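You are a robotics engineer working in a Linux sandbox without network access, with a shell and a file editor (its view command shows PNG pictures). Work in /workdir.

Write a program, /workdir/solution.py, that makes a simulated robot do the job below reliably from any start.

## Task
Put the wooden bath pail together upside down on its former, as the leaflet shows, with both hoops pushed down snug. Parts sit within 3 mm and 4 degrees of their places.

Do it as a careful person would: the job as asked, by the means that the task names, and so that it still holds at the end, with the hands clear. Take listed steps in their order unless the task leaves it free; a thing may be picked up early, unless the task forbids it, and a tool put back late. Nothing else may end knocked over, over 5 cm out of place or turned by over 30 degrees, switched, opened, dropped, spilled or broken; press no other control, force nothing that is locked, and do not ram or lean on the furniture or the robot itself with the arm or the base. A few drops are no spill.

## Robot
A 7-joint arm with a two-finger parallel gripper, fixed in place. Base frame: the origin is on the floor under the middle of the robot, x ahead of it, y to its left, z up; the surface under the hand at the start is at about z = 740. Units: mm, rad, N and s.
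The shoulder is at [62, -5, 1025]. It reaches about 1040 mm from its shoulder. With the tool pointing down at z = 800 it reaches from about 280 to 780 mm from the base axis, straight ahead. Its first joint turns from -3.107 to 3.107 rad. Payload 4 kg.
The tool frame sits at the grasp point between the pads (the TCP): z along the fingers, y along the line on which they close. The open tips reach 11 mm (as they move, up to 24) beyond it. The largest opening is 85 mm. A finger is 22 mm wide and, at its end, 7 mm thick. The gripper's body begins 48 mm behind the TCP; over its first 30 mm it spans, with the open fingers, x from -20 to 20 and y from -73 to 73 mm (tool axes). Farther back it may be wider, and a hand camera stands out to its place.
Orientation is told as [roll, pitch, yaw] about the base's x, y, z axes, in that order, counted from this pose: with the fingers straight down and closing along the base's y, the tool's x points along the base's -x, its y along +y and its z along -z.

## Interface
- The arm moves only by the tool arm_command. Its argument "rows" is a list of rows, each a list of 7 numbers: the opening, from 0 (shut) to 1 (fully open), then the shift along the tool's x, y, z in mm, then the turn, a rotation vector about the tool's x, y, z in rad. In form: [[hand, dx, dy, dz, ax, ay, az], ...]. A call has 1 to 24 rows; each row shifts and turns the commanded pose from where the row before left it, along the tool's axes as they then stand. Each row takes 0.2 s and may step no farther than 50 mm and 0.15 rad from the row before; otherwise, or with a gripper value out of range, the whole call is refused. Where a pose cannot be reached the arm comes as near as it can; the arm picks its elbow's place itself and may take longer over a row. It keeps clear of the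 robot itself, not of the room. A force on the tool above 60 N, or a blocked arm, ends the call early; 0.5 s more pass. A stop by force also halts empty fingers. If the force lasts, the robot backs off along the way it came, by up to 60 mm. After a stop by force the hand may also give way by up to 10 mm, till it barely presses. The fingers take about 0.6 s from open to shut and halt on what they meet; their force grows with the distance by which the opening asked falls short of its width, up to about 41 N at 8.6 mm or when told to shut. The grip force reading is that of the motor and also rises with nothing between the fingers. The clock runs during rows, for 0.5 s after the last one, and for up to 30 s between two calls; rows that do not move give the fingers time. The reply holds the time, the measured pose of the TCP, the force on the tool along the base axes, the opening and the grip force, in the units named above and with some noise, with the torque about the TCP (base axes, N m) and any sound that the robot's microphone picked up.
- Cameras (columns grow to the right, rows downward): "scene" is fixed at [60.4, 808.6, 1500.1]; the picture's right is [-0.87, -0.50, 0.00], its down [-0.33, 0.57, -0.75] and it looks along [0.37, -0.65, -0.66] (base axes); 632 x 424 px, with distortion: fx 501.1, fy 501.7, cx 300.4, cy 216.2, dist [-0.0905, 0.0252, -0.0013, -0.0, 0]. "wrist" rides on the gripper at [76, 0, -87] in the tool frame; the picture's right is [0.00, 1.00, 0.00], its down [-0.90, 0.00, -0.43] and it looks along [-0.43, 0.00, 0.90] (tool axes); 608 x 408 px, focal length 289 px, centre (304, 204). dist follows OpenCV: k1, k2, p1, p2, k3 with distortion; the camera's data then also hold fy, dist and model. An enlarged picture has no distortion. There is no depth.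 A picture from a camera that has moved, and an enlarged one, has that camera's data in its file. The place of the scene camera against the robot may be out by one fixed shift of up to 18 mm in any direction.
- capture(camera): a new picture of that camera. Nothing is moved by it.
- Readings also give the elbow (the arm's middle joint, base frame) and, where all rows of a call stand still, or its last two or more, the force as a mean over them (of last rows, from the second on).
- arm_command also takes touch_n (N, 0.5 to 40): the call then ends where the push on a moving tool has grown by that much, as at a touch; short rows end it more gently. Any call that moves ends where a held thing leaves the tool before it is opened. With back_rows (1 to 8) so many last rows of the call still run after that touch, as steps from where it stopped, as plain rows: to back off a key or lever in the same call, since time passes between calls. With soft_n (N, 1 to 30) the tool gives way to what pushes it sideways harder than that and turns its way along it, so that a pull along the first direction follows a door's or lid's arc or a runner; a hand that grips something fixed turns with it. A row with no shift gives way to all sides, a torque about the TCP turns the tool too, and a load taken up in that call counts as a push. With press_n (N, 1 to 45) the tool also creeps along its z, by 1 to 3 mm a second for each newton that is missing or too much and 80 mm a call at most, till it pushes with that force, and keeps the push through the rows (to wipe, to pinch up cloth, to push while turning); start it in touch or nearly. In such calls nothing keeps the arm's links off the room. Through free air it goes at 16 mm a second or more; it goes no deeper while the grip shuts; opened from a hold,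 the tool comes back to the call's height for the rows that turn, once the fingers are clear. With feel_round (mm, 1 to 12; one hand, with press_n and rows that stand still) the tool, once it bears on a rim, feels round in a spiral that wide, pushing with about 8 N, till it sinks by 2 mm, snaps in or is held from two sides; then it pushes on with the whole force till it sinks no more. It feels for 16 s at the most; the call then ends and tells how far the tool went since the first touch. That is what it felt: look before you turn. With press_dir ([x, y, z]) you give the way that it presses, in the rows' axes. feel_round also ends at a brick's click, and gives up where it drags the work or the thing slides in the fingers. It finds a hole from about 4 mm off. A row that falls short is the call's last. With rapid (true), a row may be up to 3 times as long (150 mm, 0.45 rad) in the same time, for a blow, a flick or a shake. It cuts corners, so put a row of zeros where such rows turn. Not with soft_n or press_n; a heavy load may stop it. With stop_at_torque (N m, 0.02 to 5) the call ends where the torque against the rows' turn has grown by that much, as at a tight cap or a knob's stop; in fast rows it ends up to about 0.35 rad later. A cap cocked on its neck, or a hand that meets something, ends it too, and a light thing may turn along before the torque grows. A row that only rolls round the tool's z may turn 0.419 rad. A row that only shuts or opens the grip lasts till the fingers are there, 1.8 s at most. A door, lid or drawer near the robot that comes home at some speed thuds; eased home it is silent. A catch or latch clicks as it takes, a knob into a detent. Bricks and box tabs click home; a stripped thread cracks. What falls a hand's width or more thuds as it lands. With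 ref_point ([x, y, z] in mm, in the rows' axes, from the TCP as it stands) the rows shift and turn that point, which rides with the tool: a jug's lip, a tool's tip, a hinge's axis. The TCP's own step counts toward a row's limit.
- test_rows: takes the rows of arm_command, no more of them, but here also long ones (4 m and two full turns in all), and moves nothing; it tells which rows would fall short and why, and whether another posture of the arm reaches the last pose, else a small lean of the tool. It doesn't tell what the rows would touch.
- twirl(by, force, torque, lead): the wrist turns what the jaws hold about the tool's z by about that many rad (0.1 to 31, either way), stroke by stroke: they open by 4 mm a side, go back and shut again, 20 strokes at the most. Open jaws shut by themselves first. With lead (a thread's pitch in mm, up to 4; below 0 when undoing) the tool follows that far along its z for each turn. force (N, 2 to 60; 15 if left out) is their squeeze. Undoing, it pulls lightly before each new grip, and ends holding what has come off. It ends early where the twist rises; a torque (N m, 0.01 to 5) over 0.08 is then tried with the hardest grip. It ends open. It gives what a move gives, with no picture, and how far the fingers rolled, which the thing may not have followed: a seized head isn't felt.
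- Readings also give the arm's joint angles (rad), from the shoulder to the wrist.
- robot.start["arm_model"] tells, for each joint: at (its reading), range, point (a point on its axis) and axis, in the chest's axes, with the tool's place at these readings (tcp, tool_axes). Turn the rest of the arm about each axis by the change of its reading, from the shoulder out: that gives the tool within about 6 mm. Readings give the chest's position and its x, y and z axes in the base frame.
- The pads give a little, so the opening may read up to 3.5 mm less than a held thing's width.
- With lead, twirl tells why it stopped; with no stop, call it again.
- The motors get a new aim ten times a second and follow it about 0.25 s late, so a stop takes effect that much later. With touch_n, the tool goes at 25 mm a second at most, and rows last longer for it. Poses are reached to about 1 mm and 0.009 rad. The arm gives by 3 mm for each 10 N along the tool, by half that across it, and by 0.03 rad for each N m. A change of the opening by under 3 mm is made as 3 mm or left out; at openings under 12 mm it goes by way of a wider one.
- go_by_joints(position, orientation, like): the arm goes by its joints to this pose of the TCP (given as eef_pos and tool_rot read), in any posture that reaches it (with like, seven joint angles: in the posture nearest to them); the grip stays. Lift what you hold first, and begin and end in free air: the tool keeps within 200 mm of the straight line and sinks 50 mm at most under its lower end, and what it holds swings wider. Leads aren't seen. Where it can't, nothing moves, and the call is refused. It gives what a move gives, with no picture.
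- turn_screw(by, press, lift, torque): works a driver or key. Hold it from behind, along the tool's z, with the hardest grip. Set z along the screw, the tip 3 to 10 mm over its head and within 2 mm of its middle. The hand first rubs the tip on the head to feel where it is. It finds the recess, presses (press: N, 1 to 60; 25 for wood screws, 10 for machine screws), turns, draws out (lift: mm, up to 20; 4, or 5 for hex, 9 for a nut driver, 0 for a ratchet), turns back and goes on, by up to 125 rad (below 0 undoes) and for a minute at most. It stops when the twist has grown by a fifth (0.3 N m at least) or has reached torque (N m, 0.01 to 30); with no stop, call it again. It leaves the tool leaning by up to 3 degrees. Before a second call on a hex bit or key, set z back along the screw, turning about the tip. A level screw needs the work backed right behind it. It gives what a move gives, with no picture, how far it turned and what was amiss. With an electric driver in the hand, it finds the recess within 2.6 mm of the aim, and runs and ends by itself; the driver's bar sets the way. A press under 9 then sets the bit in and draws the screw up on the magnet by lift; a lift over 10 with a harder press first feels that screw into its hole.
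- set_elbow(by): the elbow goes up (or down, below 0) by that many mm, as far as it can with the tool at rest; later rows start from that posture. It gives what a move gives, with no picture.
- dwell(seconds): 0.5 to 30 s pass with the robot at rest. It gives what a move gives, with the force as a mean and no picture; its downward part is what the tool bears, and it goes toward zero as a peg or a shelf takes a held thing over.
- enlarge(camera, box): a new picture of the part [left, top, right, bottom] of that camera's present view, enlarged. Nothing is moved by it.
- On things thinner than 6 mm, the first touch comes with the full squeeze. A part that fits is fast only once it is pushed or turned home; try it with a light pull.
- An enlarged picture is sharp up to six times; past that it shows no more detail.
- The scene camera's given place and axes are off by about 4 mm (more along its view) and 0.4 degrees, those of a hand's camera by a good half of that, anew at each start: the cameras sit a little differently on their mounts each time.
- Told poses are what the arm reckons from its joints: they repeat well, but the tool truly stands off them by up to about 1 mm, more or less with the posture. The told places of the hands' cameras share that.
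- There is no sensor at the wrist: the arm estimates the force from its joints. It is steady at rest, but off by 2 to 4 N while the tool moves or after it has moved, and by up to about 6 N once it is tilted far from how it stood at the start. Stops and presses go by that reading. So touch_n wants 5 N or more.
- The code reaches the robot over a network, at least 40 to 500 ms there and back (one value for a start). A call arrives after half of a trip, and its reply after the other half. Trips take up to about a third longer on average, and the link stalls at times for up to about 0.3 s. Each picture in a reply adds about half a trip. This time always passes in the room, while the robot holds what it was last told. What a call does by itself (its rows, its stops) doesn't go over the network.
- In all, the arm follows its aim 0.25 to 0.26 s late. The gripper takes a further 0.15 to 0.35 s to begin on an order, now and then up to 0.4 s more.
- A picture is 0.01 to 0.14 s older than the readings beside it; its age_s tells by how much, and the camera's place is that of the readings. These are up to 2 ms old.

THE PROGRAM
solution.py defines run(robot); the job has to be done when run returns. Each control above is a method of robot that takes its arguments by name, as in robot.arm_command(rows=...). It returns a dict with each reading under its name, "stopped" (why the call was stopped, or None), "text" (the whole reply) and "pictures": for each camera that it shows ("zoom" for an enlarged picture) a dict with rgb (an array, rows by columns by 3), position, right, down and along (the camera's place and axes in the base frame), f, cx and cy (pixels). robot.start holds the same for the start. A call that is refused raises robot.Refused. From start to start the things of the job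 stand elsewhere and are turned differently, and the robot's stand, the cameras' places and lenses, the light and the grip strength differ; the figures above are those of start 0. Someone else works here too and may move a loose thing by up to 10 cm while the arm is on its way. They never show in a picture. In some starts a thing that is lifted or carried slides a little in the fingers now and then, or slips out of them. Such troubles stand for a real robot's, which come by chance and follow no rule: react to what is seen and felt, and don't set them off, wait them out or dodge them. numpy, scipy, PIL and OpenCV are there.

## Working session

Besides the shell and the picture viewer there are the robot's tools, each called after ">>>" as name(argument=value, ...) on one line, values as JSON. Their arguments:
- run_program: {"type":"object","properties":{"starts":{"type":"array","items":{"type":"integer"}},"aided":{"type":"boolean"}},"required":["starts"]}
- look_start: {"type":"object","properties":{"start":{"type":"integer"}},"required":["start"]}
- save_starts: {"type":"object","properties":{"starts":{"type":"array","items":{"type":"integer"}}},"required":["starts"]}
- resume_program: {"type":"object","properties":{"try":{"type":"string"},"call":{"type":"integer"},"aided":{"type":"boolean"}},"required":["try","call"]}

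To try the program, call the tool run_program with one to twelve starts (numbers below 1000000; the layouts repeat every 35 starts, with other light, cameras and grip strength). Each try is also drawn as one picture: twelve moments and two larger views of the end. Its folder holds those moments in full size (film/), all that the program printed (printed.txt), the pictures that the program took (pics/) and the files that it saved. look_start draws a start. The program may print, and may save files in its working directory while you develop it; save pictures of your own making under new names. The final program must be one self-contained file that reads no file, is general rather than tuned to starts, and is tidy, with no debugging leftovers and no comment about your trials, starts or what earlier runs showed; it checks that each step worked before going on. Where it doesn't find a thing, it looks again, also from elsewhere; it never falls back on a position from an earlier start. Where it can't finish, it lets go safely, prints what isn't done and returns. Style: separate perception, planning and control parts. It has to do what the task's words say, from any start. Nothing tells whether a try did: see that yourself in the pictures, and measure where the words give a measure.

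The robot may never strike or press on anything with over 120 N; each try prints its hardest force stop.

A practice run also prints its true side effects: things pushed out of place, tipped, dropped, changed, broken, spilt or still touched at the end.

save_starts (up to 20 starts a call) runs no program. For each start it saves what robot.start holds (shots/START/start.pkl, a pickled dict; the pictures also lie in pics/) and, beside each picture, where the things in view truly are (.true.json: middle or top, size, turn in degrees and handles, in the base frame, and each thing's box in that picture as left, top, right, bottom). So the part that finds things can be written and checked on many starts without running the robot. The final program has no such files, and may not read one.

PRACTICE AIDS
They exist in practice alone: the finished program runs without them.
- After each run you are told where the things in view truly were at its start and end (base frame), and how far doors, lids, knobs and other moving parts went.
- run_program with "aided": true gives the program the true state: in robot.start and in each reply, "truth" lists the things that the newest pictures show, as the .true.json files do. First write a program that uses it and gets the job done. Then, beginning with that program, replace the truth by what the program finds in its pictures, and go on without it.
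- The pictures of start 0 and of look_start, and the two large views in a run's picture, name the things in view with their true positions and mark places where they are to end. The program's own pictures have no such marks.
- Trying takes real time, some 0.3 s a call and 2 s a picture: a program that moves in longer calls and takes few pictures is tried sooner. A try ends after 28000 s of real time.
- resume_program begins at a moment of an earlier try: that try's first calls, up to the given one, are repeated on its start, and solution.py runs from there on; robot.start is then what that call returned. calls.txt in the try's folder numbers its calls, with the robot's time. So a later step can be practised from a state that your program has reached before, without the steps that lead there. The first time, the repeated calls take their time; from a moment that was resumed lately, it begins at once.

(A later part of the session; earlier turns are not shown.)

>>> run_program(starts=[1000,1001,1002,1003,1004,1005,1006,1007,1008,1009,1010,1011])

```text
start 1000: the program ran to its end; ended at 995 s after 548 calls; force stops 0; side effects: none; picture: runs/032_start1000/film.png
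truly, at the start (base frame, mm): pail former middle [613.0, 62.0, 789.0], turned -81.0 degrees; pail bottom middle [544.0, -229.0, 791.0], turned -84.0 degrees; pail stave middle [611.0, 440.0, 752.0], turned 90.0 degrees; pail stave middle [493.0, 426.0, 796.0], turned 179.0 degrees; pail stave middle [492.0, 363.0, 796.0], turned 179.0 degrees; pail stave middle [491.0, 300.0, 796.0], turned 179.0 degrees; pail stave middle [434.0, 139.0, 746.0], turned 88.0 degrees; pail stave middle [590.0, 529.0, 768.0], turned 23.0 degrees; pail stave middle [553.0, 425.0, 796.0], turned 179.0 degrees; pail stave middle [552.0, 362.0, 796.0], turned 179.0 degrees; pail stave middle [551.0, 299.0, 796.0], turned 179.0 degrees; pail stave middle [550.0, 236.0, 796.0], turned 179.0 degrees; thin copper hoop middle [694.0, 320.0, 752.0], turned -91.0 degrees; broad copper hoop middle [696.0, -249.0, 756.0], turned 171.0 degrees
truly, at the end (base frame, mm): pail former middle [613.0, 62.0, 789.0], turned -81.0 degrees; pail bottom middle [613.0, 62.0, 843.0], turned -75.0 degrees; pail stave middle [566.0, -1.0, 809.0], turned -126.0 degrees; pail stave middle [567.0, 127.0, 808.0], turned 125.0 degrees; pail stave middle [659.0, 126.0, 808.0], turned 54.0 degrees; pail stave middle [687.0, 38.0, 808.0], turned -18.0 degrees; pail stave middle [538.0, 38.0, 809.0], turned -162.0 degrees; pail stave middle [538.0, 88.0, 809.0], turned 162.0 degrees; pail stave middle [613.0, 141.0, 808.0], turned 89.0 degrees; pail stave middle [688.0, 86.0, 808.0], turned 18.0 degrees; pail stave middle [659.0, -1.0, 808.0], turned -54.0 degrees; pail stave middle [613.0, -16.0, 808.0], turned -90.0 degrees; thin copper hoop middle [612.0, 62.0, 784.0], turned -51.0 degrees; broad copper hoop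 middle [612.0, 62.0, 833.0], turned 152.0 degrees; stave rack middle [628.0, 361.0, 758.0], turned -91.0 degrees; hoop board middle [633.0, -265.0, 763.0], turned -84.0 degrees
Setback with the stave: the stave has not gone down into the groove
Setback with the staves: the stave slipped out of the fingers
The pail is together.

start 1001: the program ran to its end; ended at 1203 s after 628 calls; force stops 0; side effects: none; picture: runs/032_start1001/film.png
truly, at the start (base frame, mm): pail former middle [624.0, -40.0, 789.0], turned -94.0 degrees; pail bottom middle [508.0, -278.0, 791.0], turned -90.0 degrees; pail stave middle [474.0, 385.0, 796.0], turned -177.0 degrees; pail stave middle [478.0, 322.0, 796.0], turned -177.0 degrees; pail stave middle [482.0, 259.0, 796.0], turned -177.0 degrees; pail stave middle [485.0, 196.0, 796.0], turned -177.0 degrees; pail stave middle [441.0, 90.0, 756.0], turned -92.0 degrees; pail stave middle [534.0, 388.0, 796.0], turned -177.0 degrees; pail stave middle [613.0, 372.0, 752.0], turned 81.0 degrees; pail stave middle [541.0, 262.0, 796.0], turned -177.0 degrees; pail stave middle [545.0, 200.0, 796.0], turned -177.0 degrees; pail stave middle [549.0, 137.0, 796.0], turned -177.0 degrees; thin copper hoop middle [686.0, 230.0, 752.0], turned -87.0 degrees; broad copper hoop middle [704.0, -305.0, 756.0], turned 89.0 degrees; hoop board middle [593.0, -323.0, 763.0], turned -90.0 degrees
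truly, at the end (base frame, mm): pail former middle [624.0, -40.0, 789.0], turned -94.0 degrees; pail bottom middle [624.0, -40.0, 843.0], turned -70.0 degrees; pail stave middle [578.0, 24.0, 808.0], turned 126.0 degrees; pail stave middle [670.0, 24.0, 808.0], turned 54.0 degrees; pail stave middle [578.0, -104.0, 808.0], turned -126.0 degrees; pail stave middle [699.0, -64.0, 808.0], turned -18.0 degrees; pail stave middle [549.0, -65.0, 808.0], turned -162.0 degrees; pail stave middle [624.0, 39.0, 808.0], turned 90.0 degrees; pail stave middle [549.0, -15.0, 808.0], turned 162.0 degrees; pail stave middle [699.0, -15.0, 808.0], turned 18.0 degrees; pail stave middle [670.0, -103.0, 808.0], turned -54.0 degrees; pail stave middle [624.0, -119.0, 808.0], turned -90.0 degrees; thin copper hoop middle [624.0, -40.0, 782.0], turned -53.0 degrees; broad copper hoop middle [624.0, -40.0, 831.0], turned 149.0 degrees; hoop board middle [593.0, -323.0, 763.0], turned -90.0 degrees; stave rack middle [618.0, 267.0, 758.0], turned -87.0 degrees
Setback with the stave: the stave slipped out of the fingers
Setback with the staves: the jaws missed the stave
Setback with the staves: the stave slipped out of the fingers
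The pail is together.

start 1002: the program ran to its end; ended at 995 s after 541 calls; force stops 0; side effects: none; picture: runs/032_start1002/film.png
truly, at the start (base frame, mm): pail former middle [519.0, 65.0, 789.0], turned 11.0 degrees; pail bottom middle [474.0, -209.0, 791.0], turned -81.0 degrees; pail stave middle [418.0, 497.0, 796.0], turned -178.0 degrees; pail stave middle [420.0, 434.0, 796.0], turned -178.0 degrees; pail stave middle [565.0, 508.0, 752.0], turned -85.0 degrees; pail stave middle [423.0, 308.0, 796.0], turned -178.0 degrees; pail stave middle [425.0, 245.0, 796.0], turned -178.0 degrees; pail stave middle [478.0, 499.0, 796.0], turned -178.0 degrees; pail stave middle [480.0, 436.0, 796.0], turned -178.0 degrees; pail stave middle [481.0, 373.0, 796.0], turned -178.0 degrees; pail stave middle [483.0, 310.0, 796.0], turned -178.0 degrees; pail stave middle [485.0, 247.0, 796.0], turned -178.0 degrees; thin copper hoop middle [625.0, 337.0, 752.0], turned -88.0 degrees; broad copper hoop middle [651.0, -301.0, 756.0], turned 91.0 degrees; hoop board middle [565.0, -240.0, 763.0], turned -81.0 degrees
truly, at the end (base frame, mm): pail former middle [519.0, 65.0, 789.0], turned 11.0 degrees; pail bottom middle [519.0, 65.0, 843.0], turned -82.0 degrees; pail stave middle [444.0, 42.0, 808.0], turned -163.0 degrees; pail stave middle [474.0, 129.0, 808.0], turned 125.0 degrees; pail stave middle [472.0, 2.0, 808.0], turned -127.0 degrees; pail stave middle [594.0, 88.0, 808.0], turned 17.0 degrees; pail stave middle [564.0, 1.0, 808.0], turned -55.0 degrees; pail stave middle [445.0, 90.0, 808.0], turned 162.0 degrees; pail stave middle [520.0, 143.0, 808.0], turned 89.0 degrees; pail stave middle [566.0, 128.0,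 808.0], turned 53.0 degrees; pail stave middle [593.0, 40.0, 808.0], turned -18.0 degrees; pail stave middle [518.0, -14.0, 808.0], turned -91.0 degrees; thin copper hoop middle [519.0, 65.0, 780.0], turned -68.0 degrees; broad copper hoop middle [519.0, 65.0, 829.0], turned 141.0 degrees; stave rack middle [558.0, 375.0, 758.0], turned -88.0 degrees; hoop board middle [565.0, -240.0, 763.0], turned -81.0 degrees
Setback with the stave: the stave slipped out of the fingers
Setback with the broad hoop: the broad hoop slipped out of the fingers
The pail is together.

start 1003: the program ran to its end; ended at 857 s after 483 calls; force stops 0; side effects: none; picture: runs/032_start1003/film.png
truly, at the start (base frame, mm): pail former middle [555.0, 61.0, 789.0], turned -92.0 degrees; pail bottom middle [486.0, -236.0, 791.0], turned -92.0 degrees; pail stave middle [412.0, 492.0, 796.0], turned -175.0 degrees; pail stave middle [417.0, 429.0, 796.0], turned -175.0 degrees; pail stave middle [422.0, 366.0, 796.0], turned -175.0 degrees; pail stave middle [427.0, 303.0, 796.0], turned -175.0 degrees; pail stave middle [432.0, 241.0, 796.0], turned -175.0 degrees; pail stave middle [471.0, 497.0, 796.0], turned -175.0 degrees; pail stave middle [542.0, 492.0, 752.0], turned -96.0 degrees; pail stave middle [482.0, 371.0, 796.0], turned -175.0 degrees; pail stave middle [487.0, 308.0, 796.0], turned -175.0 degrees; pail stave middle [492.0, 246.0, 796.0], turned -175.0 degrees; thin copper hoop middle [663.0, 341.0, 752.0], turned 103.0 degrees; broad copper hoop middle [646.0, -256.0, 756.0], turned -91.0 degrees; stave rack middle [557.0, 377.0, 758.0], turned -85.0 degrees
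truly, at the end (base frame, mm): pail former middle [555.0, 61.0, 789.0], turned -92.0 degrees; pail bottom middle [555.0, 61.0, 843.0], turned -72.0 degrees; pail stave middle [480.0, 37.0, 808.0], turned -162.0 degrees; pail stave middle [509.0, 125.0, 808.0], turned 125.0 degrees; pail stave middle [556.0, 140.0, 808.0], turned 90.0 degrees; pail stave middle [630.0, 84.0, 808.0], turned 18.0 degrees; pail stave middle [601.0, -3.0, 808.0], turned -55.0 degrees; pail stave middle [480.0, 86.0, 808.0], turned 162.0 degrees; pail stave middle [508.0, -2.0, 809.0], turned -127.0 degrees; pail stave middle [602.0, 124.0, 808.0], turned 53.0 degrees; pail stave middle [630.0, 36.0, 808.0], turned -19.0 degrees; pail stave middle [554.0, -18.0, 808.0], turned -90.0 degrees; thin copper hoop middle [555.0, 61.0, 783.0], turned 12.0 degrees; broad copper hoop middle [555.0, 61.0, 832.0], turned -121.0 degrees; hoop board middle [570.0, -284.0, 763.0], turned -92.0 degrees; stave rack middle [558.0, 377.0, 758.0], turned -85.0 degrees
The pail is together.

start 1004: the program ran to its end; ended at 1005 s after 553 calls; force stops 0; side effects: none; picture: runs/032_start1004/film.png
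truly, at the start (base frame, mm): pail former middle [531.0, 101.0, 789.0], turned -83.0 degrees; pail bottom middle [446.0, -143.0, 791.0], turned -90.0 degrees; pail stave middle [416.0, 533.0, 796.0], turned -178.0 degrees; pail stave middle [417.0, 470.0, 796.0], turned -178.0 degrees; pail stave middle [419.0, 407.0, 796.0], turned -178.0 degrees; pail stave middle [421.0, 344.0, 796.0], turned -178.0 degrees; pail stave middle [423.0, 281.0, 796.0], turned -178.0 degrees; pail stave middle [567.0, 537.0, 752.0], turned -107.0 degrees; pail stave middle [477.0, 472.0, 796.0], turned -178.0 degrees; pail stave middle [479.0, 409.0, 796.0], turned -178.0 degrees; pail stave middle [481.0, 346.0, 796.0], turned -178.0 degrees; pail stave middle [483.0, 283.0, 796.0], turned -178.0 degrees; thin copper hoop middle [644.0, 381.0, 752.0], turned -78.0 degrees; broad copper hoop middle [645.0, -244.0, 756.0], turned -99.0 degrees
truly, at the end (base frame, mm): pail former middle [531.0, 101.0, 789.0], turned -83.0 degrees; pail bottom middle [531.0, 101.0, 843.0], turned -79.0 degrees; pail stave middle [456.0, 126.0, 808.0], turned 162.0 degrees; pail stave middle [456.0, 77.0, 808.0], turned -162.0 degrees; pail stave middle [531.0, 180.0, 808.0], turned 90.0 degrees; pail stave middle [606.0, 125.0, 808.0], turned 18.0 degrees; pail stave middle [577.0, 37.0, 808.0], turned -54.0 degrees; pail stave middle [484.0, 37.0, 808.0], turned -126.0 degrees; pail stave middle [485.0, 165.0, 808.0], turned 126.0 degrees; pail stave middle [577.0, 165.0, 808.0], turned 54.0 degrees; pail stave middle [606.0, 76.0, 808.0], turned -18.0 degrees; pail stave middle [531.0, 22.0, 808.0], turned -90.0 degrees; thin copper hoop middle [531.0, 101.0, 782.0], turned -118.0 degrees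; broad copper hoop middle [531.0, 101.0, 831.0], turned -7.0 degrees; hoop board middle [531.0, -188.0, 763.0], turned -90.0 degrees; bath pail leaflet middle [938.0, 136.0, 873.0], turned -104.0 degrees
Setback with the stave: the stave slipped out of the fingers
Setback with the staves: the stave slipped out of the fingers
Setback with the broad hoop: the broad hoop slipped out of the fingers
The pail is together.

start 1005: the program ran to its end; ended at 1524 s after 724 calls; force stops 0; side effects: none; picture: runs/032_start1005/film.png
truly, at the start (base frame, mm): pail former middle [573.0, 57.0, 789.0], turned -90.0 degrees; pail bottom middle [512.0, -176.0, 791.0], turned -106.0 degrees; pail stave middle [439.0, 514.0, 790.0], turned 8.0 degrees; pail stave middle [434.0, 426.0, 796.0], turned -178.0 degrees; pail stave middle [436.0, 363.0, 796.0], turned -178.0 degrees; pail stave middle [438.0, 300.0, 796.0], turned -178.0 degrees; pail stave middle [440.0, 237.0, 796.0], turned -178.0 degrees; pail stave middle [567.0, 513.0, 752.0], turned -98.0 degrees; pail stave middle [494.0, 428.0, 796.0], turned -178.0 degrees; pail stave middle [496.0, 365.0, 796.0], turned -178.0 degrees; pail stave middle [498.0, 302.0, 796.0], turned -178.0 degrees; pail stave middle [500.0, 239.0, 796.0], turned -178.0 degrees; thin copper hoop middle [674.0, 316.0, 752.0], turned 23.0 degrees; broad copper hoop middle [655.0, -225.0, 756.0], turned 96.0 degrees; stave rack middle [572.0, 367.0, 758.0], turned -88.0 degrees
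truly, at the end (base frame, mm): pail former middle [573.0, 57.0, 789.0], turned -90.0 degrees; pail bottom middle [572.0, 57.0, 843.0], turned -96.0 degrees; pail stave middle [527.0, 121.0, 808.0], turned 126.0 degrees; pail stave middle [498.0, 81.0, 808.0], turned 162.0 degrees; pail stave middle [573.0, 136.0, 808.0], turned 90.0 degrees; pail stave middle [648.0, 81.0, 808.0], turned 18.0 degrees; pail stave middle [619.0, -7.0, 808.0], turned -54.0 degrees; pail stave middle [527.0, -7.0, 808.0], turned -126.0 degrees; pail stave middle [498.0, 33.0, 808.0], turned -162.0 degrees; pail stave middle [619.0, 121.0, 808.0], turned 54.0 degrees; pail stave middle [648.0, 33.0, 808.0], turned -18.0 degrees; pail stave middle [573.0, -22.0, 808.0], turned -90.0 degrees; thin copper hoop middle [573.0, 57.0, 784.0], turned 63.0 degrees; broad copper hoop middle [573.0, 57.0, 831.0], turned 137.0 degrees; stave rack middle [572.0, 367.0, 758.0], turned -88.0 degrees; hoop board middle [581.0, -247.0, 763.0], turned -105.0 degrees
Setback with the stave: the stave has not gone down into the groove
Setback with the stave: the stave slipped out of the fingers
Setback with the stave: the stave is not seen in the fingers
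Setback with the stave: the stave is not seen in the fingers
Setback with the stave: the stave is not seen in the fingers
Setback with the stave: the stave slipped out of the fingers
The pail is together.

start 1006: the program ran to its end; ended at 1049 s after 536 calls; force stops 0; side effects: none; picture: runs/032_start1006/film.png
truly, at the start (base frame, mm): pail former middle [618.0, 117.0, 789.0], turned -91.0 degrees; pail bottom middle [510.0, -125.0, 791.0], turned -89.0 degrees; pail stave middle [577.0, 558.0, 752.0], turned -70.0 degrees; pail stave middle [503.0, 499.0, 794.0], turned 176.0 degrees; pail stave middle [463.0, 407.0, 796.0], turned 179.0 degrees; pail stave middle [462.0, 344.0, 796.0], turned 179.0 degrees; pail stave middle [651.0, 485.0, 752.0], turned -162.0 degrees; pail stave middle [527.0, 532.0, 796.0], turned 179.0 degrees; pail stave middle [525.0, 469.0, 796.0], turned 179.0 degrees; pail stave middle [523.0, 406.0, 796.0], turned 179.0 degrees; pail stave middle [522.0, 343.0, 796.0], turned 179.0 degrees; pail stave middle [521.0, 280.0, 796.0], turned 179.0 degrees; thin copper hoop middle [664.0, 363.0, 752.0], turned -91.0 degrees; broad copper hoop middle [697.0, -140.0, 756.0], turned -167.0 degrees; hoop board middle [596.0, -169.0, 763.0], turned -89.0 degrees
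truly, at the end (base frame, mm): pail former middle [618.0, 117.0, 789.0], turned -91.0 degrees; pail bottom middle [618.0, 117.0, 843.0], turned -80.0 degrees; pail stave middle [573.0, 182.0, 808.0], turned 125.0 degrees; pail stave middle [542.0, 95.0, 808.0], turned -163.0 degrees; pail stave middle [666.0, 180.0, 808.0], turned 53.0 degrees; pail stave middle [692.0, 91.0, 808.0], turned -19.0 degrees; pail stave middle [620.0, 196.0, 808.0], turned 89.0 degrees; pail stave middle [570.0, 55.0, 808.0], turned -128.0 degrees; pail stave middle [543.0, 144.0, 808.0], turned 160.0 degrees; pail stave middle [693.0, 140.0, 808.0], turned 17.0 degrees; pail stave middle [663.0, 52.0, 808.0], turned -55.0 degrees; pail stave middle [616.0, 38.0, 808.0], turned -91.0 degrees; thin copper hoop middle [618.0, 117.0, 785.0], turned -161.0 degrees; broad copper hoop middle [618.0, 117.0, 832.0], turned -167.0 degrees; stave rack middle [600.0, 404.0, 758.0], turned -91.0 degrees; bath pail leaflet middle [989.0, 138.0, 873.0], turned -89.0 degrees
The pail is together.

start 1007: the program ran to its end; ended at 1621 s after 787 calls; force stops 0; side effects: none; picture: runs/032_start1007/film.png
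truly, at the start (base frame, mm): pail former middle [671.0, -39.0, 789.0], turned -87.0 degrees; pail bottom middle [569.0, -288.0, 791.0], turned -88.0 degrees; pail stave middle [519.0, 386.0, 796.0], turned 180.0 degrees; pail stave middle [519.0, 323.0, 796.0], turned 180.0 degrees; pail stave middle [519.0, 260.0, 796.0], turned 180.0 degrees; pail stave middle [519.0, 197.0, 796.0], turned 180.0 degrees; pail stave middle [519.0, 134.0, 796.0], turned 180.0 degrees; pail stave middle [668.0, 310.0, 762.0], turned -168.0 degrees; pail stave middle [579.0, 323.0, 796.0], turned 180.0 degrees; pail stave middle [579.0, 260.0, 796.0], turned 180.0 degrees; pail stave middle [579.0, 197.0, 796.0], turned 180.0 degrees; pail stave middle [579.0, 134.0, 796.0], turned 180.0 degrees; thin copper hoop middle [765.0, 330.0, 752.0], turned -3.0 degrees; broad copper hoop middle [756.0, -386.0, 756.0], turned -169.0 degrees; hoop board middle [655.0, -330.0, 763.0], turned -88.0 degrees
truly, at the end (base frame, mm): pail former middle [672.0, -39.0, 789.0], turned -87.0 degrees; pail bottom middle [672.0, -39.0, 843.0], turned -68.0 degrees; pail stave middle [625.0, 25.0, 808.0], turned 126.0 degrees; pail stave middle [671.0, 40.0, 808.0], turned 91.0 degrees; pail stave middle [718.0, 25.0, 808.0], turned 54.0 degrees; pail stave middle [747.0, -62.0, 808.0], turned -17.0 degrees; pail stave middle [718.0, -102.0, 808.0], turned -54.0 degrees; pail stave middle [597.0, -15.0, 808.0], turned 163.0 degrees; pail stave middle [597.0, -64.0, 808.0], turned -161.0 degrees; pail stave middle [746.0, -14.0, 808.0], turned 18.0 degrees; pail stave middle [626.0, -103.0, 808.0], turned -125.0 degrees; pail stave middle [672.0, -117.0, 808.0], turned -89.0 degrees; thin copper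 hoop middle [672.0, -38.0, 783.0], turned 25.0 degrees; broad copper hoop middle [672.0, -39.0, 831.0], turned 145.0 degrees; hoop board middle [655.0, -330.0, 763.0], turned -88.0 degrees; stave rack middle [656.0, 265.0, 758.0], turned -91.0 degrees
Setback with the staves: the stave slipped out of the fingers
Setback with the staves: the stave slipped out of the fingers
Setback with the staves: stopped in row 1: the held thing left the tool; the commanded pose is now the measured one
Setback with the broad hoop: the broad hoop slipped out of the fingers
The pail is together.

start 1008: the program ran to its end; ended at 749 s after 409 calls; force stops 0; side effects: none; picture: runs/032_start1008/film.png
truly, at the start (base frame, mm): pail former middle [581.0, 2.0, 789.0], turned -94.0 degrees; pail bottom middle [519.0, -249.0, 791.0], turned -89.0 degrees; pail stave middle [455.0, 424.0, 796.0], turned -175.0 degrees; pail stave middle [593.0, 449.0, 752.0], turned 88.0 degrees; pail stave middle [465.0, 298.0, 796.0], turned -175.0 degrees; pail stave middle [471.0, 235.0, 796.0], turned -175.0 degrees; pail stave middle [476.0, 173.0, 796.0], turned -175.0 degrees; pail stave middle [515.0, 429.0, 796.0], turned -175.0 degrees; pail stave middle [520.0, 366.0, 796.0], turned -175.0 degrees; pail stave middle [525.0, 303.0, 796.0], turned -175.0 degrees; pail stave middle [530.0, 240.0, 796.0], turned -175.0 degrees; pail stave middle [536.0, 178.0, 796.0], turned -175.0 degrees; thin copper hoop middle [719.0, 339.0, 752.0], turned -74.0 degrees; broad copper hoop middle [699.0, -363.0, 756.0], turned -134.0 degrees; hoop board middle [605.0, -292.0, 763.0], turned -89.0 degrees
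truly, at the end (base frame, mm): pail former middle [581.0, 2.0, 789.0], turned -94.0 degrees; pail bottom middle [581.0, 2.0, 843.0], turned -78.0 degrees; pail stave middle [505.0, -22.0, 808.0], turned -163.0 degrees; pail stave middle [534.0, -62.0, 808.0], turned -126.0 degrees; pail stave middle [581.0, 80.0, 808.0], turned 90.0 degrees; pail stave middle [656.0, 26.0, 808.0], turned 17.0 degrees; pail stave middle [627.0, -62.0, 808.0], turned -54.0 degrees; pail stave middle [506.0, 27.0, 808.0], turned 162.0 degrees; pail stave middle [535.0, 66.0, 808.0], turned 125.0 degrees; pail stave middle [627.0, 65.0, 808.0], turned 54.0 degrees; pail stave middle [655.0, -23.0, 808.0], turned -18.0 degrees; pail stave middle [580.0, -77.0, 808.0], turned -90.0 degrees; thin copper hoop middle [581.0, 2.0, 782.0], turned -173.0 degrees; broad copper hoop middle [581.0, 2.0, 831.0], turned -21.0 degrees; hoop board middle [605.0, -292.0, 763.0], turned -89.0 degrees; stave rack middle [601.0, 310.0, 758.0], turned -85.0 degrees
The pail is together.

start 1009: the program ran to its end; ended at 3125 s after 1406 calls; force stops 0; side effects: none; picture: runs/032_start1009/film.png
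truly, at the start (base frame, mm): pail former middle [570.0, 165.0, 789.0], turned -90.0 degrees; pail bottom middle [457.0, -103.0, 791.0], turned -94.0 degrees; pail stave middle [524.0, 613.0, 752.0], turned -79.0 degrees; pail stave middle [405.0, 535.0, 796.0], turned -179.0 degrees; pail stave middle [406.0, 472.0, 796.0], turned -179.0 degrees; pail stave middle [611.0, 410.0, 762.0], turned 35.0 degrees; pail stave middle [408.0, 346.0, 796.0], turned -179.0 degrees; pail stave middle [464.0, 599.0, 796.0], turned -179.0 degrees; pail stave middle [527.0, 525.0, 757.0], turned 62.0 degrees; pail stave middle [466.0, 473.0, 796.0], turned -179.0 degrees; pail stave middle [467.0, 410.0, 796.0], turned -179.0 degrees; pail stave middle [513.0, 345.0, 752.0], turned 85.0 degrees; thin copper hoop middle [676.0, 439.0, 752.0], turned 90.0 degrees; broad copper hoop middle [681.0, -131.0, 756.0], turned 97.0 degrees; hoop board middle [539.0, -153.0, 763.0], turned -94.0 degrees
truly, at the end (base frame, mm): pail former middle [567.0, 167.0, 789.0], turned -90.0 degrees; pail bottom middle [567.0, 168.0, 843.0], turned -85.0 degrees; pail stave middle [492.0, 190.0, 808.0], turned 163.0 degrees; pail stave middle [615.0, 105.0, 808.0], turned -53.0 degrees; pail stave middle [642.0, 193.0, 808.0], turned 19.0 degrees; pail stave middle [520.0, 230.0, 808.0], turned 127.0 degrees; pail stave middle [566.0, 246.0, 808.0], turned 91.0 degrees; pail stave middle [643.0, 145.0, 808.0], turned -17.0 degrees; pail stave middle [523.0, 102.0, 808.0], turned -124.0 degrees; pail stave middle [612.0, 232.0, 808.0], turned 55.0 degrees; pail stave middle [570.0, 89.0, 808.0], turned -88.0 degrees; pail stave middle [493.0, 141.0, 808.0], turned -161.0 degrees; thin copper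 hoop middle [567.0, 167.0, 783.0], turned 163.0 degrees; broad copper hoop middle [567.0, 167.0, 832.0], turned 97.0 degrees; stave rack middle [543.0, 473.0, 758.0], turned -89.0 degrees; hoop board middle [540.0, -153.0, 763.0], turned -94.0 degrees
Setback with the staves: the stave slipped out of the fingers
Setback with the stave: the stave slipped out of the fingers
Setback with the stave: something is in the way
Setback with the stave: something is in the way
Setback with the stave: something is in the way
Setback with the stave: something is in the way
Setback with the stave: the stave is not seen in the fingers
Setback with the stave: the stave has not gone down into the groove
Setback with the stave: the stave has not gone down into the groove
Setback with the staves: the stave slipped out of the fingers
Setback with the stave: something is in the way
Setback with the stave: the stave has not gone down into the groove
Setback with the stave: something is in the way
Setback with the stave: something is in the way
Setback with the stave: the stave slipped out of the fingers
Setback with the staves: the stave slipped out of the fingers
The pail is together.

start 1010: the program ran to its end; ended at 723 s after 426 calls; force stops 0; side effects: none; picture: runs/032_start1010/film.png
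truly, at the start (base frame, mm): pail former middle [670.0, -53.0, 789.0], turned -92.0 degrees; pail bottom middle [616.0, -322.0, 791.0], turned -88.0 degrees; pail stave middle [520.0, 403.0, 796.0], turned 177.0 degrees; pail stave middle [517.0, 340.0, 796.0], turned 177.0 degrees; pail stave middle [514.0, 277.0, 796.0], turned 177.0 degrees; pail stave middle [512.0, 214.0, 796.0], turned 177.0 degrees; pail stave middle [509.0, 151.0, 796.0], turned 177.0 degrees; pail stave middle [580.0, 400.0, 796.0], turned 177.0 degrees; pail stave middle [577.0, 337.0, 796.0], turned 177.0 degrees; pail stave middle [653.0, 386.0, 752.0], turned 33.0 degrees; pail stave middle [571.0, 211.0, 796.0], turned 177.0 degrees; pail stave middle [569.0, 148.0, 796.0], turned 177.0 degrees; thin copper hoop middle [714.0, 228.0, 752.0], turned -93.0 degrees; broad copper hoop middle [745.0, -341.0, 756.0], turned -63.0 degrees
truly, at the end (base frame, mm): pail former middle [670.0, -53.0, 789.0], turned -92.0 degrees; pail bottom middle [670.0, -53.0, 843.0], turned -58.0 degrees; pail stave middle [595.0, -77.0, 808.0], turned -163.0 degrees; pail stave middle [624.0, 11.0, 808.0], turned 125.0 degrees; pail stave middle [717.0, 10.0, 808.0], turned 54.0 degrees; pail stave middle [745.0, -29.0, 808.0], turned 18.0 degrees; pail stave middle [717.0, -117.0, 808.0], turned -54.0 degrees; pail stave middle [596.0, -28.0, 808.0], turned 161.0 degrees; pail stave middle [671.0, 25.0, 808.0], turned 90.0 degrees; pail stave middle [624.0, -117.0, 808.0], turned -126.0 degrees; pail stave middle [745.0, -78.0, 808.0], turned -18.0 degrees; pail stave middle [670.0, -132.0, 808.0], turned -90.0 degrees; thin copper hoop middle [670.0, -53.0, 784.0], turned -123.0 degrees; broad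 copper hoop middle [670.0, -53.0, 832.0], turned -54.0 degrees; hoop board middle [702.0, -364.0, 763.0], turned -88.0 degrees; stave rack middle [650.0, 271.0, 758.0], turned -93.0 degrees
The pail is together.

start 1011: the program ran to its end; ended at 791 s after 432 calls; force stops 0; side effects: none; picture: runs/032_start1011/film.png
truly, at the start (base frame, mm): pail former middle [618.0, -46.0, 789.0], turned -87.0 degrees; pail bottom middle [570.0, -282.0, 791.0], turned -89.0 degrees; pail stave middle [671.0, 373.0, 752.0], turned 106.0 degrees; pail stave middle [519.0, 323.0, 796.0], turned 180.0 degrees; pail stave middle [519.0, 260.0, 796.0], turned 180.0 degrees; pail stave middle [519.0, 197.0, 796.0], turned 180.0 degrees; pail stave middle [519.0, 134.0, 796.0], turned 180.0 degrees; pail stave middle [579.0, 386.0, 796.0], turned 180.0 degrees; pail stave middle [579.0, 323.0, 796.0], turned 180.0 degrees; pail stave middle [579.0, 260.0, 796.0], turned 180.0 degrees; pail stave middle [579.0, 197.0, 796.0], turned 180.0 degrees; pail stave middle [579.0, 134.0, 796.0], turned 180.0 degrees; thin copper hoop middle [771.0, 211.0, 752.0], turned 147.0 degrees; broad copper hoop middle [589.0, -410.0, 756.0], turned 171.0 degrees; stave rack middle [655.0, 260.0, 758.0], turned -90.0 degrees
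truly, at the end (base frame, mm): pail former middle [618.0, -46.0, 789.0], turned -87.0 degrees; pail bottom middle [618.0, -46.0, 843.0], turned -69.0 degrees; pail stave middle [572.0, -110.0, 808.0], turned -127.0 degrees; pail stave middle [544.0, -22.0, 808.0], turned 161.0 degrees; pail stave middle [620.0, 32.0, 808.0], turned 89.0 degrees; pail stave middle [694.0, -23.0, 808.0], turned 17.0 degrees; pail stave middle [664.0, -111.0, 808.0], turned -54.0 degrees; pail stave middle [543.0, -70.0, 808.0], turned -162.0 degrees; pail stave middle [572.0, 18.0, 808.0], turned 126.0 degrees; pail stave middle [666.0, 17.0, 808.0], turned 53.0 degrees; pail stave middle [693.0, -72.0, 808.0], turned -19.0 degrees; pail stave middle [618.0, -125.0, 808.0], turned -91.0 degrees; thin copper hoop middle [618.0, -46.0, 782.0], turned -165.0 degrees; broad copper hoop middle [618.0, -46.0, 831.0], turned 151.0 degrees; stave rack middle [655.0, 260.0, 758.0], turned -90.0 degrees; hoop board middle [656.0, -325.0, 763.0], turned -89.0 degrees
The pail is together.
```

View /workdir/runs/032_start1009/film.png

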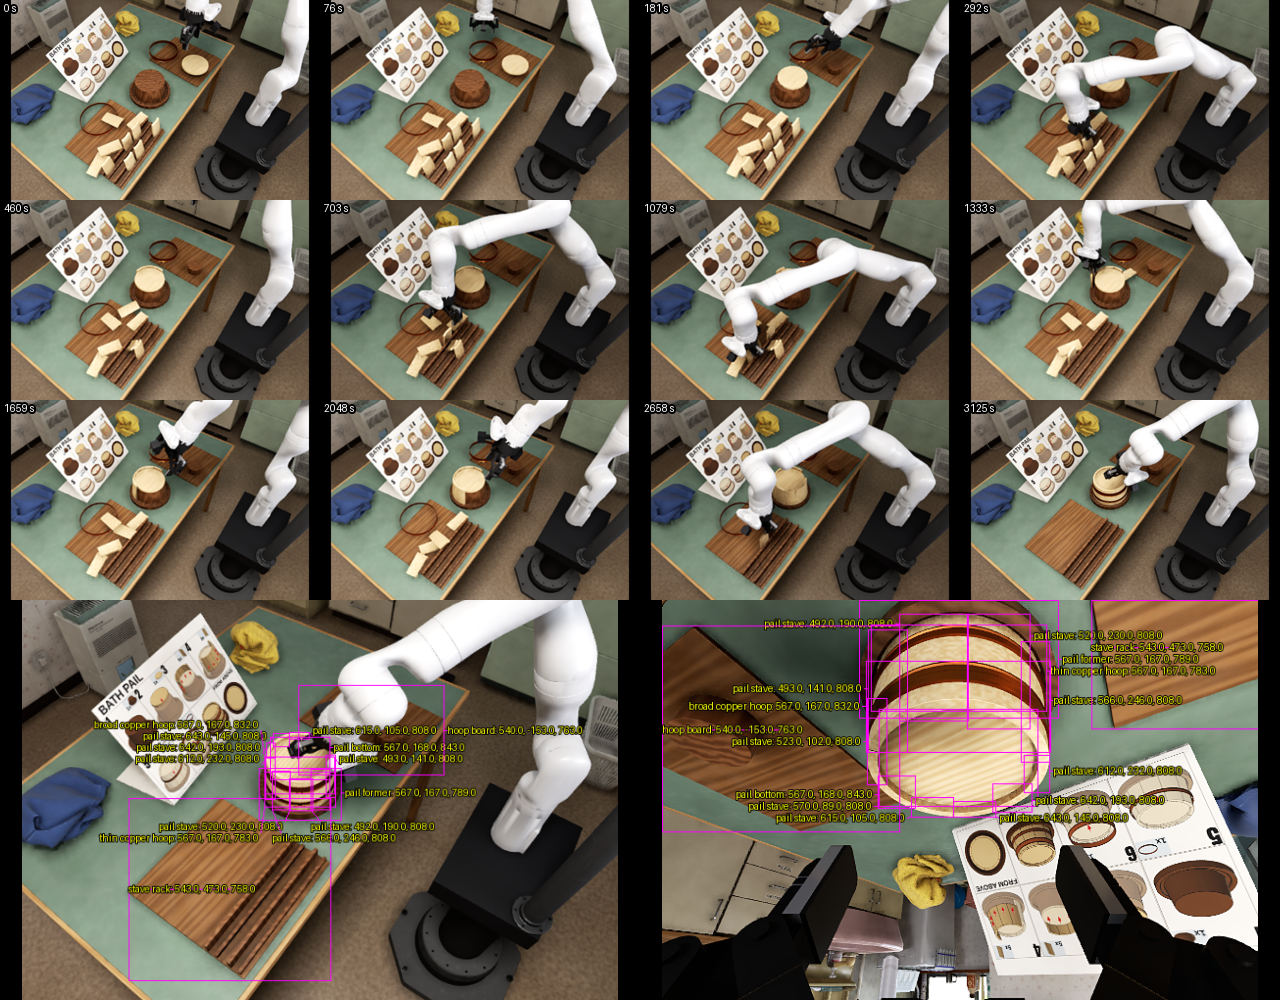

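```bash
cd /workdir; ls runs/032_start1009 | head; ls runs/032_start1009/pics | wc -l; head -5 runs/032_start1009/calls.txt | cut -c1-300; ls runs/032_start1009/film
```

```text
calls.txt
film
film.png
pics
printed.txt
solution.py
872
1 1.6 s set_elbow
2 4.2 s arm_command
3 4.6 s capture
4 7.7 s arm_command
5 8.0 s enlarge
00_0s.png
01_76s.png
02_181s.png
03_292s.png
04_460s.png
05_703s.png
06_1079s.png
07_1333s.png
08_1659s.png
09_2048s.png
10_2658s.png
11_3125s.png
```

```bash
cd /workdir && ls runs/032_start1009/pics | head -8; cat runs/032_start1009/pics/$(ls runs/032_start1009/pics | grep json | sed -n 100p); echo; grep -c "enlarge\|capture" runs/032_start1009/calls.txt; grep "enlarge\|capture" runs/032_start1009/calls.txt | awk '{n++; if(n%10==0) printf "%d:%s(%s) ", n,$2,$1}'; echo; sed -n 1,30p dev/top.py; cat dev/resume.py
```

```text
000_scene.json
000_scene.png
000_wrist.json
000_wrist.png
003_wrist.json
003_wrist.png
006_zoom.json
006_zoom.png
{"position": [648.1, 21.9, 1036.8], "right": [0.0068, -0.9971, 0.0764], "down": [-0.8989, 0.0273, 0.4374], "along": [-0.4381, -0.0716, -0.8961], "f": 972.1, "cx": 681.9, "cy": 303.1, "age_s": 0.032}
434
10:61.9(21) 20:124.6(41) 30:196.6(76) 40:265.8(110) 50:326.5(142) 60:409.5(173) 70:460.4(199) 80:511.8(219) 90:616.5(267) 100:658.5(287) 110:730.9(322) 120:791.4(350) 130:847.0(377) 140:919.5(415) 150:967.2(436) 160:1038.3(471) 170:1090.5(495) 180:1149.8(527) 190:1213.7(560) 200:1305.7(599) 210:1379.5(640) 220:1442.4(663) 230:1526.2(695) 240:1585.7(721) 250:1666.5(757) 260:1745.1(788) 270:1824.8(822) 280:1902.5(858) 290:2012.3(913) 300:2059.2(933) 310:2137.6(965) 320:2201.3(996) 330:2302.5(1039) 340:2374.0(1074) 350:2486.7(1118) 360:2548.5(1150) 370:2654.1(1192) 380:2714.4(1219) 390:2771.8(1244) 400:2852.1(1280) 410:2909.4(1310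) 420:3006.4(1354) 430:3066.9(1382) 
def top(things,extra=(),k=1.1,x0=330,y0=-80,W=700,H=520):
    im=np.full((int(H*k),int(W*k),3),255,np.uint8); P=lambda p:np.column_stack([(y0+W-p[:,1])*k,(x0+H-p[:,0])*k]).astype(int)
    for r in (700,733):
        for u in P(np.array([60,0,0])+r*heading(np.arange(-1,1.2,0.01))): cv2.circle(im,tuple(map(int,u)),0,(0,160,0),-1)
    for t in things:
        col=(200,0,0) if t.shape in HOOP_SEATS else (90,90,90) if t.shape is not STAVE else (0,0,255) if t.pose.x[2]>-0.2 else (255,0,255)
        for u in P(t.pose.apply(np.vstack([s.edges(1.5,4)[:,0] for s in t.shape.solids]))): cv2.circle(im,tuple(map(int,u)),0,col,-1)
        if t.shape is STAVE: cv2.circle(im,tuple(map(int,P(t.pose.apply([[0,0,42]]))[0])),4,col,-1)
    for pts in extra:
        for u in P(pts): cv2.circle(im,tuple(map(int,u)),0,(0,150,150),-1)
    return im

# ---- hot start from an earlier try (dev only)
_SH={x.name:x for x in (FORMER,RACK,TRAY,THIN_HOOP,BROAD_HOOP,BOTTOM,STAVE,PEDESTAL)}
def _hot(robot,candidates):
    now=robot.start
    name,pic,t=min(candidates,key=lambda c:abs(now['t']-c[2]))
    st=_pk.load(open(f"/workdir/shots/{int(name.split('start')[1])%35}/start.pkl",'rb'))
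    r=_Robot(robot); r.start=st; j=Job(r); _J[0]=j; a=j.arm; a.reading=robot.dwell(seconds=0.5); a.aim=a.pose; a.opening=float(min(a.width,85))
    e=_pk.load(open(f'/workdir/runs/{name}/views.pkl','rb'))[pic]
    j.hand.camera.told=Pose(*e['cam'][:2]); j.hand.camera.error=Pose(*e['cam'][2:]); j.hand.camera.board_hue=23.3
    j.world.things=[Thing(_SH[n],Pose(p,R),0.7) for n,p,R in e['world']]; j.world.align(); j.ring_seen=True
    return j
def _truth(tag,shoot=True):
    if shoot: _J[0].hand.picture(_J[0].world.one(FORMER).pose.apply(PAIL.skin))
    T=_TR[0]; f=[x for x in T if 'former' in x['name']]; S=[x for x in T if 'pail stave' in x['name']]
    _log('TRUTH',tag,[(x['name'][:5],x['centre'],x['tilt'],x['foot_top_z']) for x in T if 'copper' in x['name'] and x['centre'][2]>765],
          'r',np.mean([np.hypot(*(np.array(x['centre'])-f[0]['centre'])[:2]) for x in S]).round(2) if f else None,'zmax',max([0]+[x['centre'][2] for x in S]),'F',_J[0].arm.force)
```

```bash
cd /workdir && cat > dev/ps.py <<'E'
import sys,glob,cv2,numpy as np
d=sorted(glob.glob(f'/workdir/runs/*{sys.argv[1]}'))[-1]
fs=sorted([f for f in glob.glob(d+'/pics/*.png') if '/000_' not in f],key=lambda f:int(f.split('/')[-1].split('_')[0]))
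ts=[l.split() for l in open(d+'/calls.txt') if 'enlarge' in l or 'capture' in l]
ks=list(eval(sys.argv[2])); cols=int(sys.argv[3]); w=int(sys.argv[4]); h=w*2//3
S=np.zeros((h*((len(ks)+cols-1)//cols),w*cols,3),np.uint8)
for i,k in enumerate(ks):
    im=cv2.resize(cv2.imread(fs[k]),(w,h),interpolation=cv2.INTER_AREA)
    cv2.putText(im,f'{k} {float(ts[k][1]):.0f}s c{ts[k][0]}',(3,14),0,0.45,(0,0,0),3); cv2.putText(im,f'{k} {float(ts[k][1]):.0f}s c{ts[k][0]}',(3,14),0,0.45,(0,255,255),1)
    S[h*(i//cols):h*(i//cols+1),w*(i%cols):w*(i%cols+1)]=im
cv2.imwrite('/workdir/v/a.png',S)
E
python3 dev/ps.py 032_start1009 "range(176,232)" 8 230
```

```text
(no output)
```

View /workdir/v/a.png

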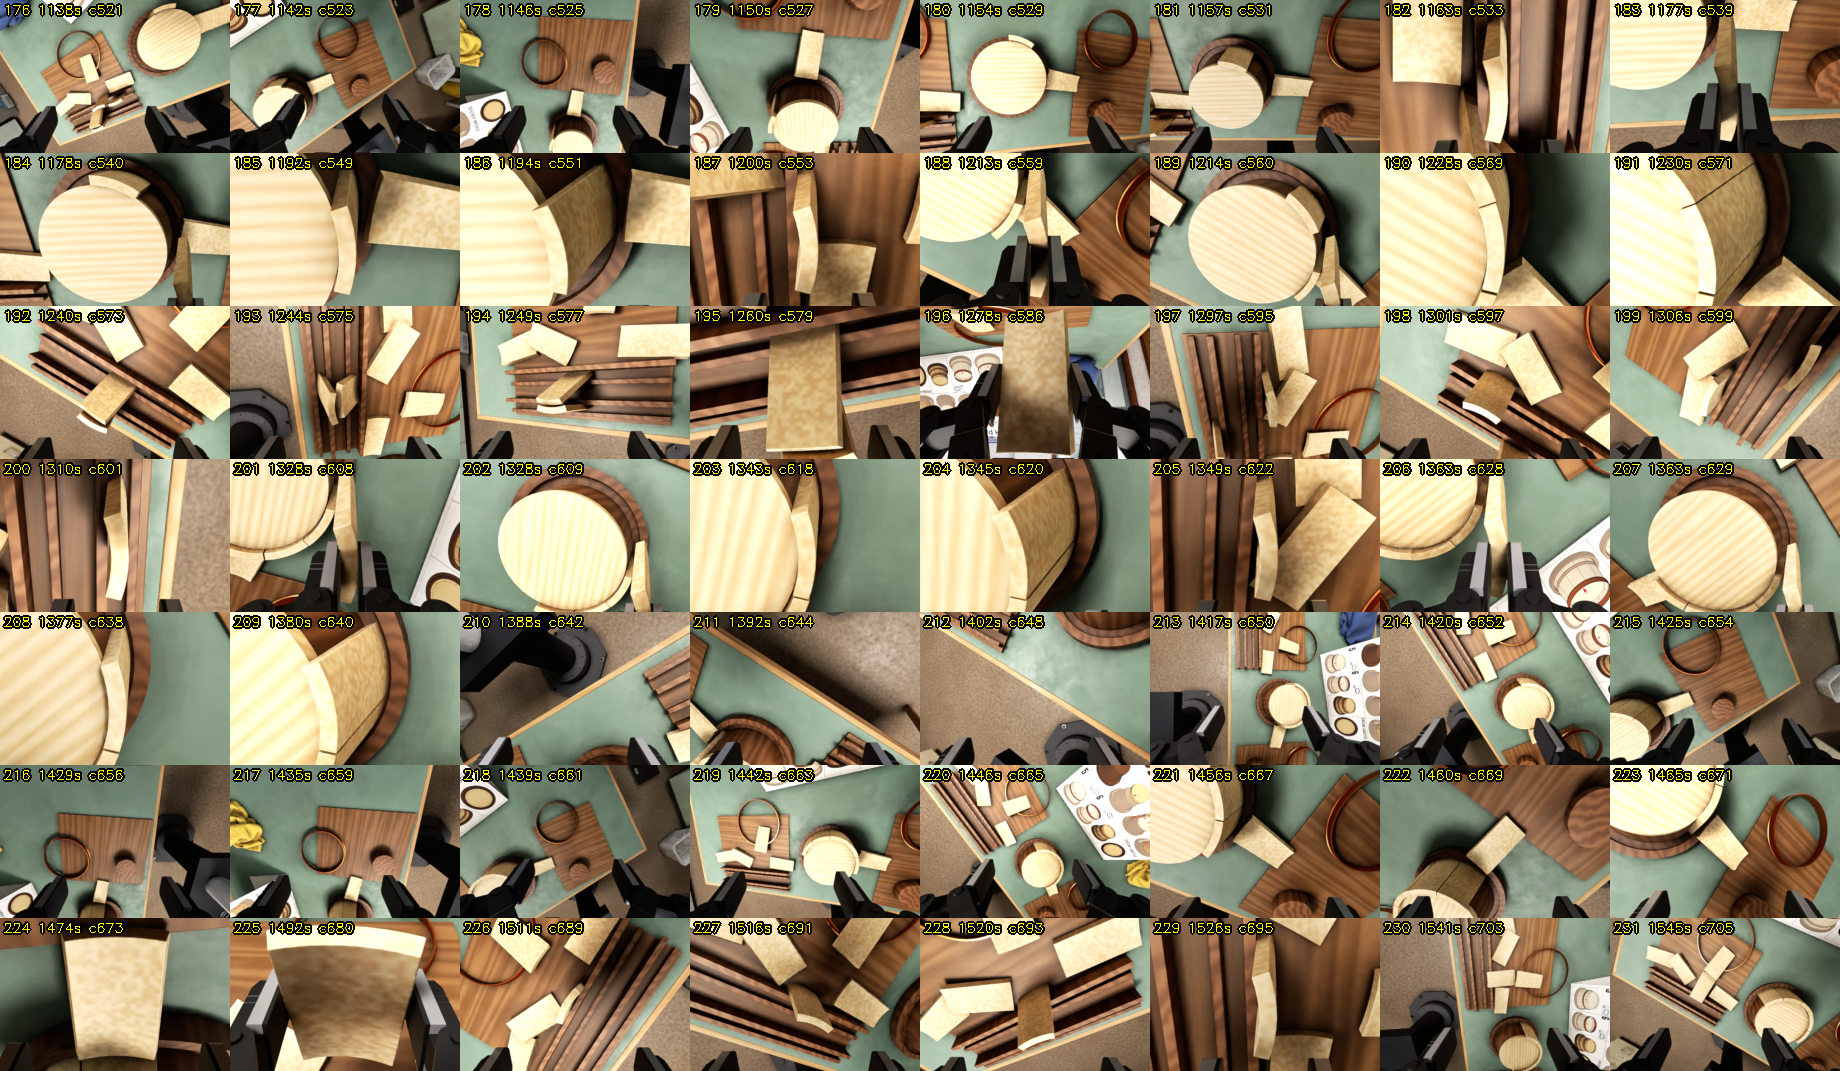

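```bash
cd /workdir && python3 dev/ps.py 032_start1009 "range(42,112)" 10 190; cp v/a.png v/b.png; python3 dev/ps.py 032_start1009 "range(112,176)" 10 190
```

```text
(no output)
```

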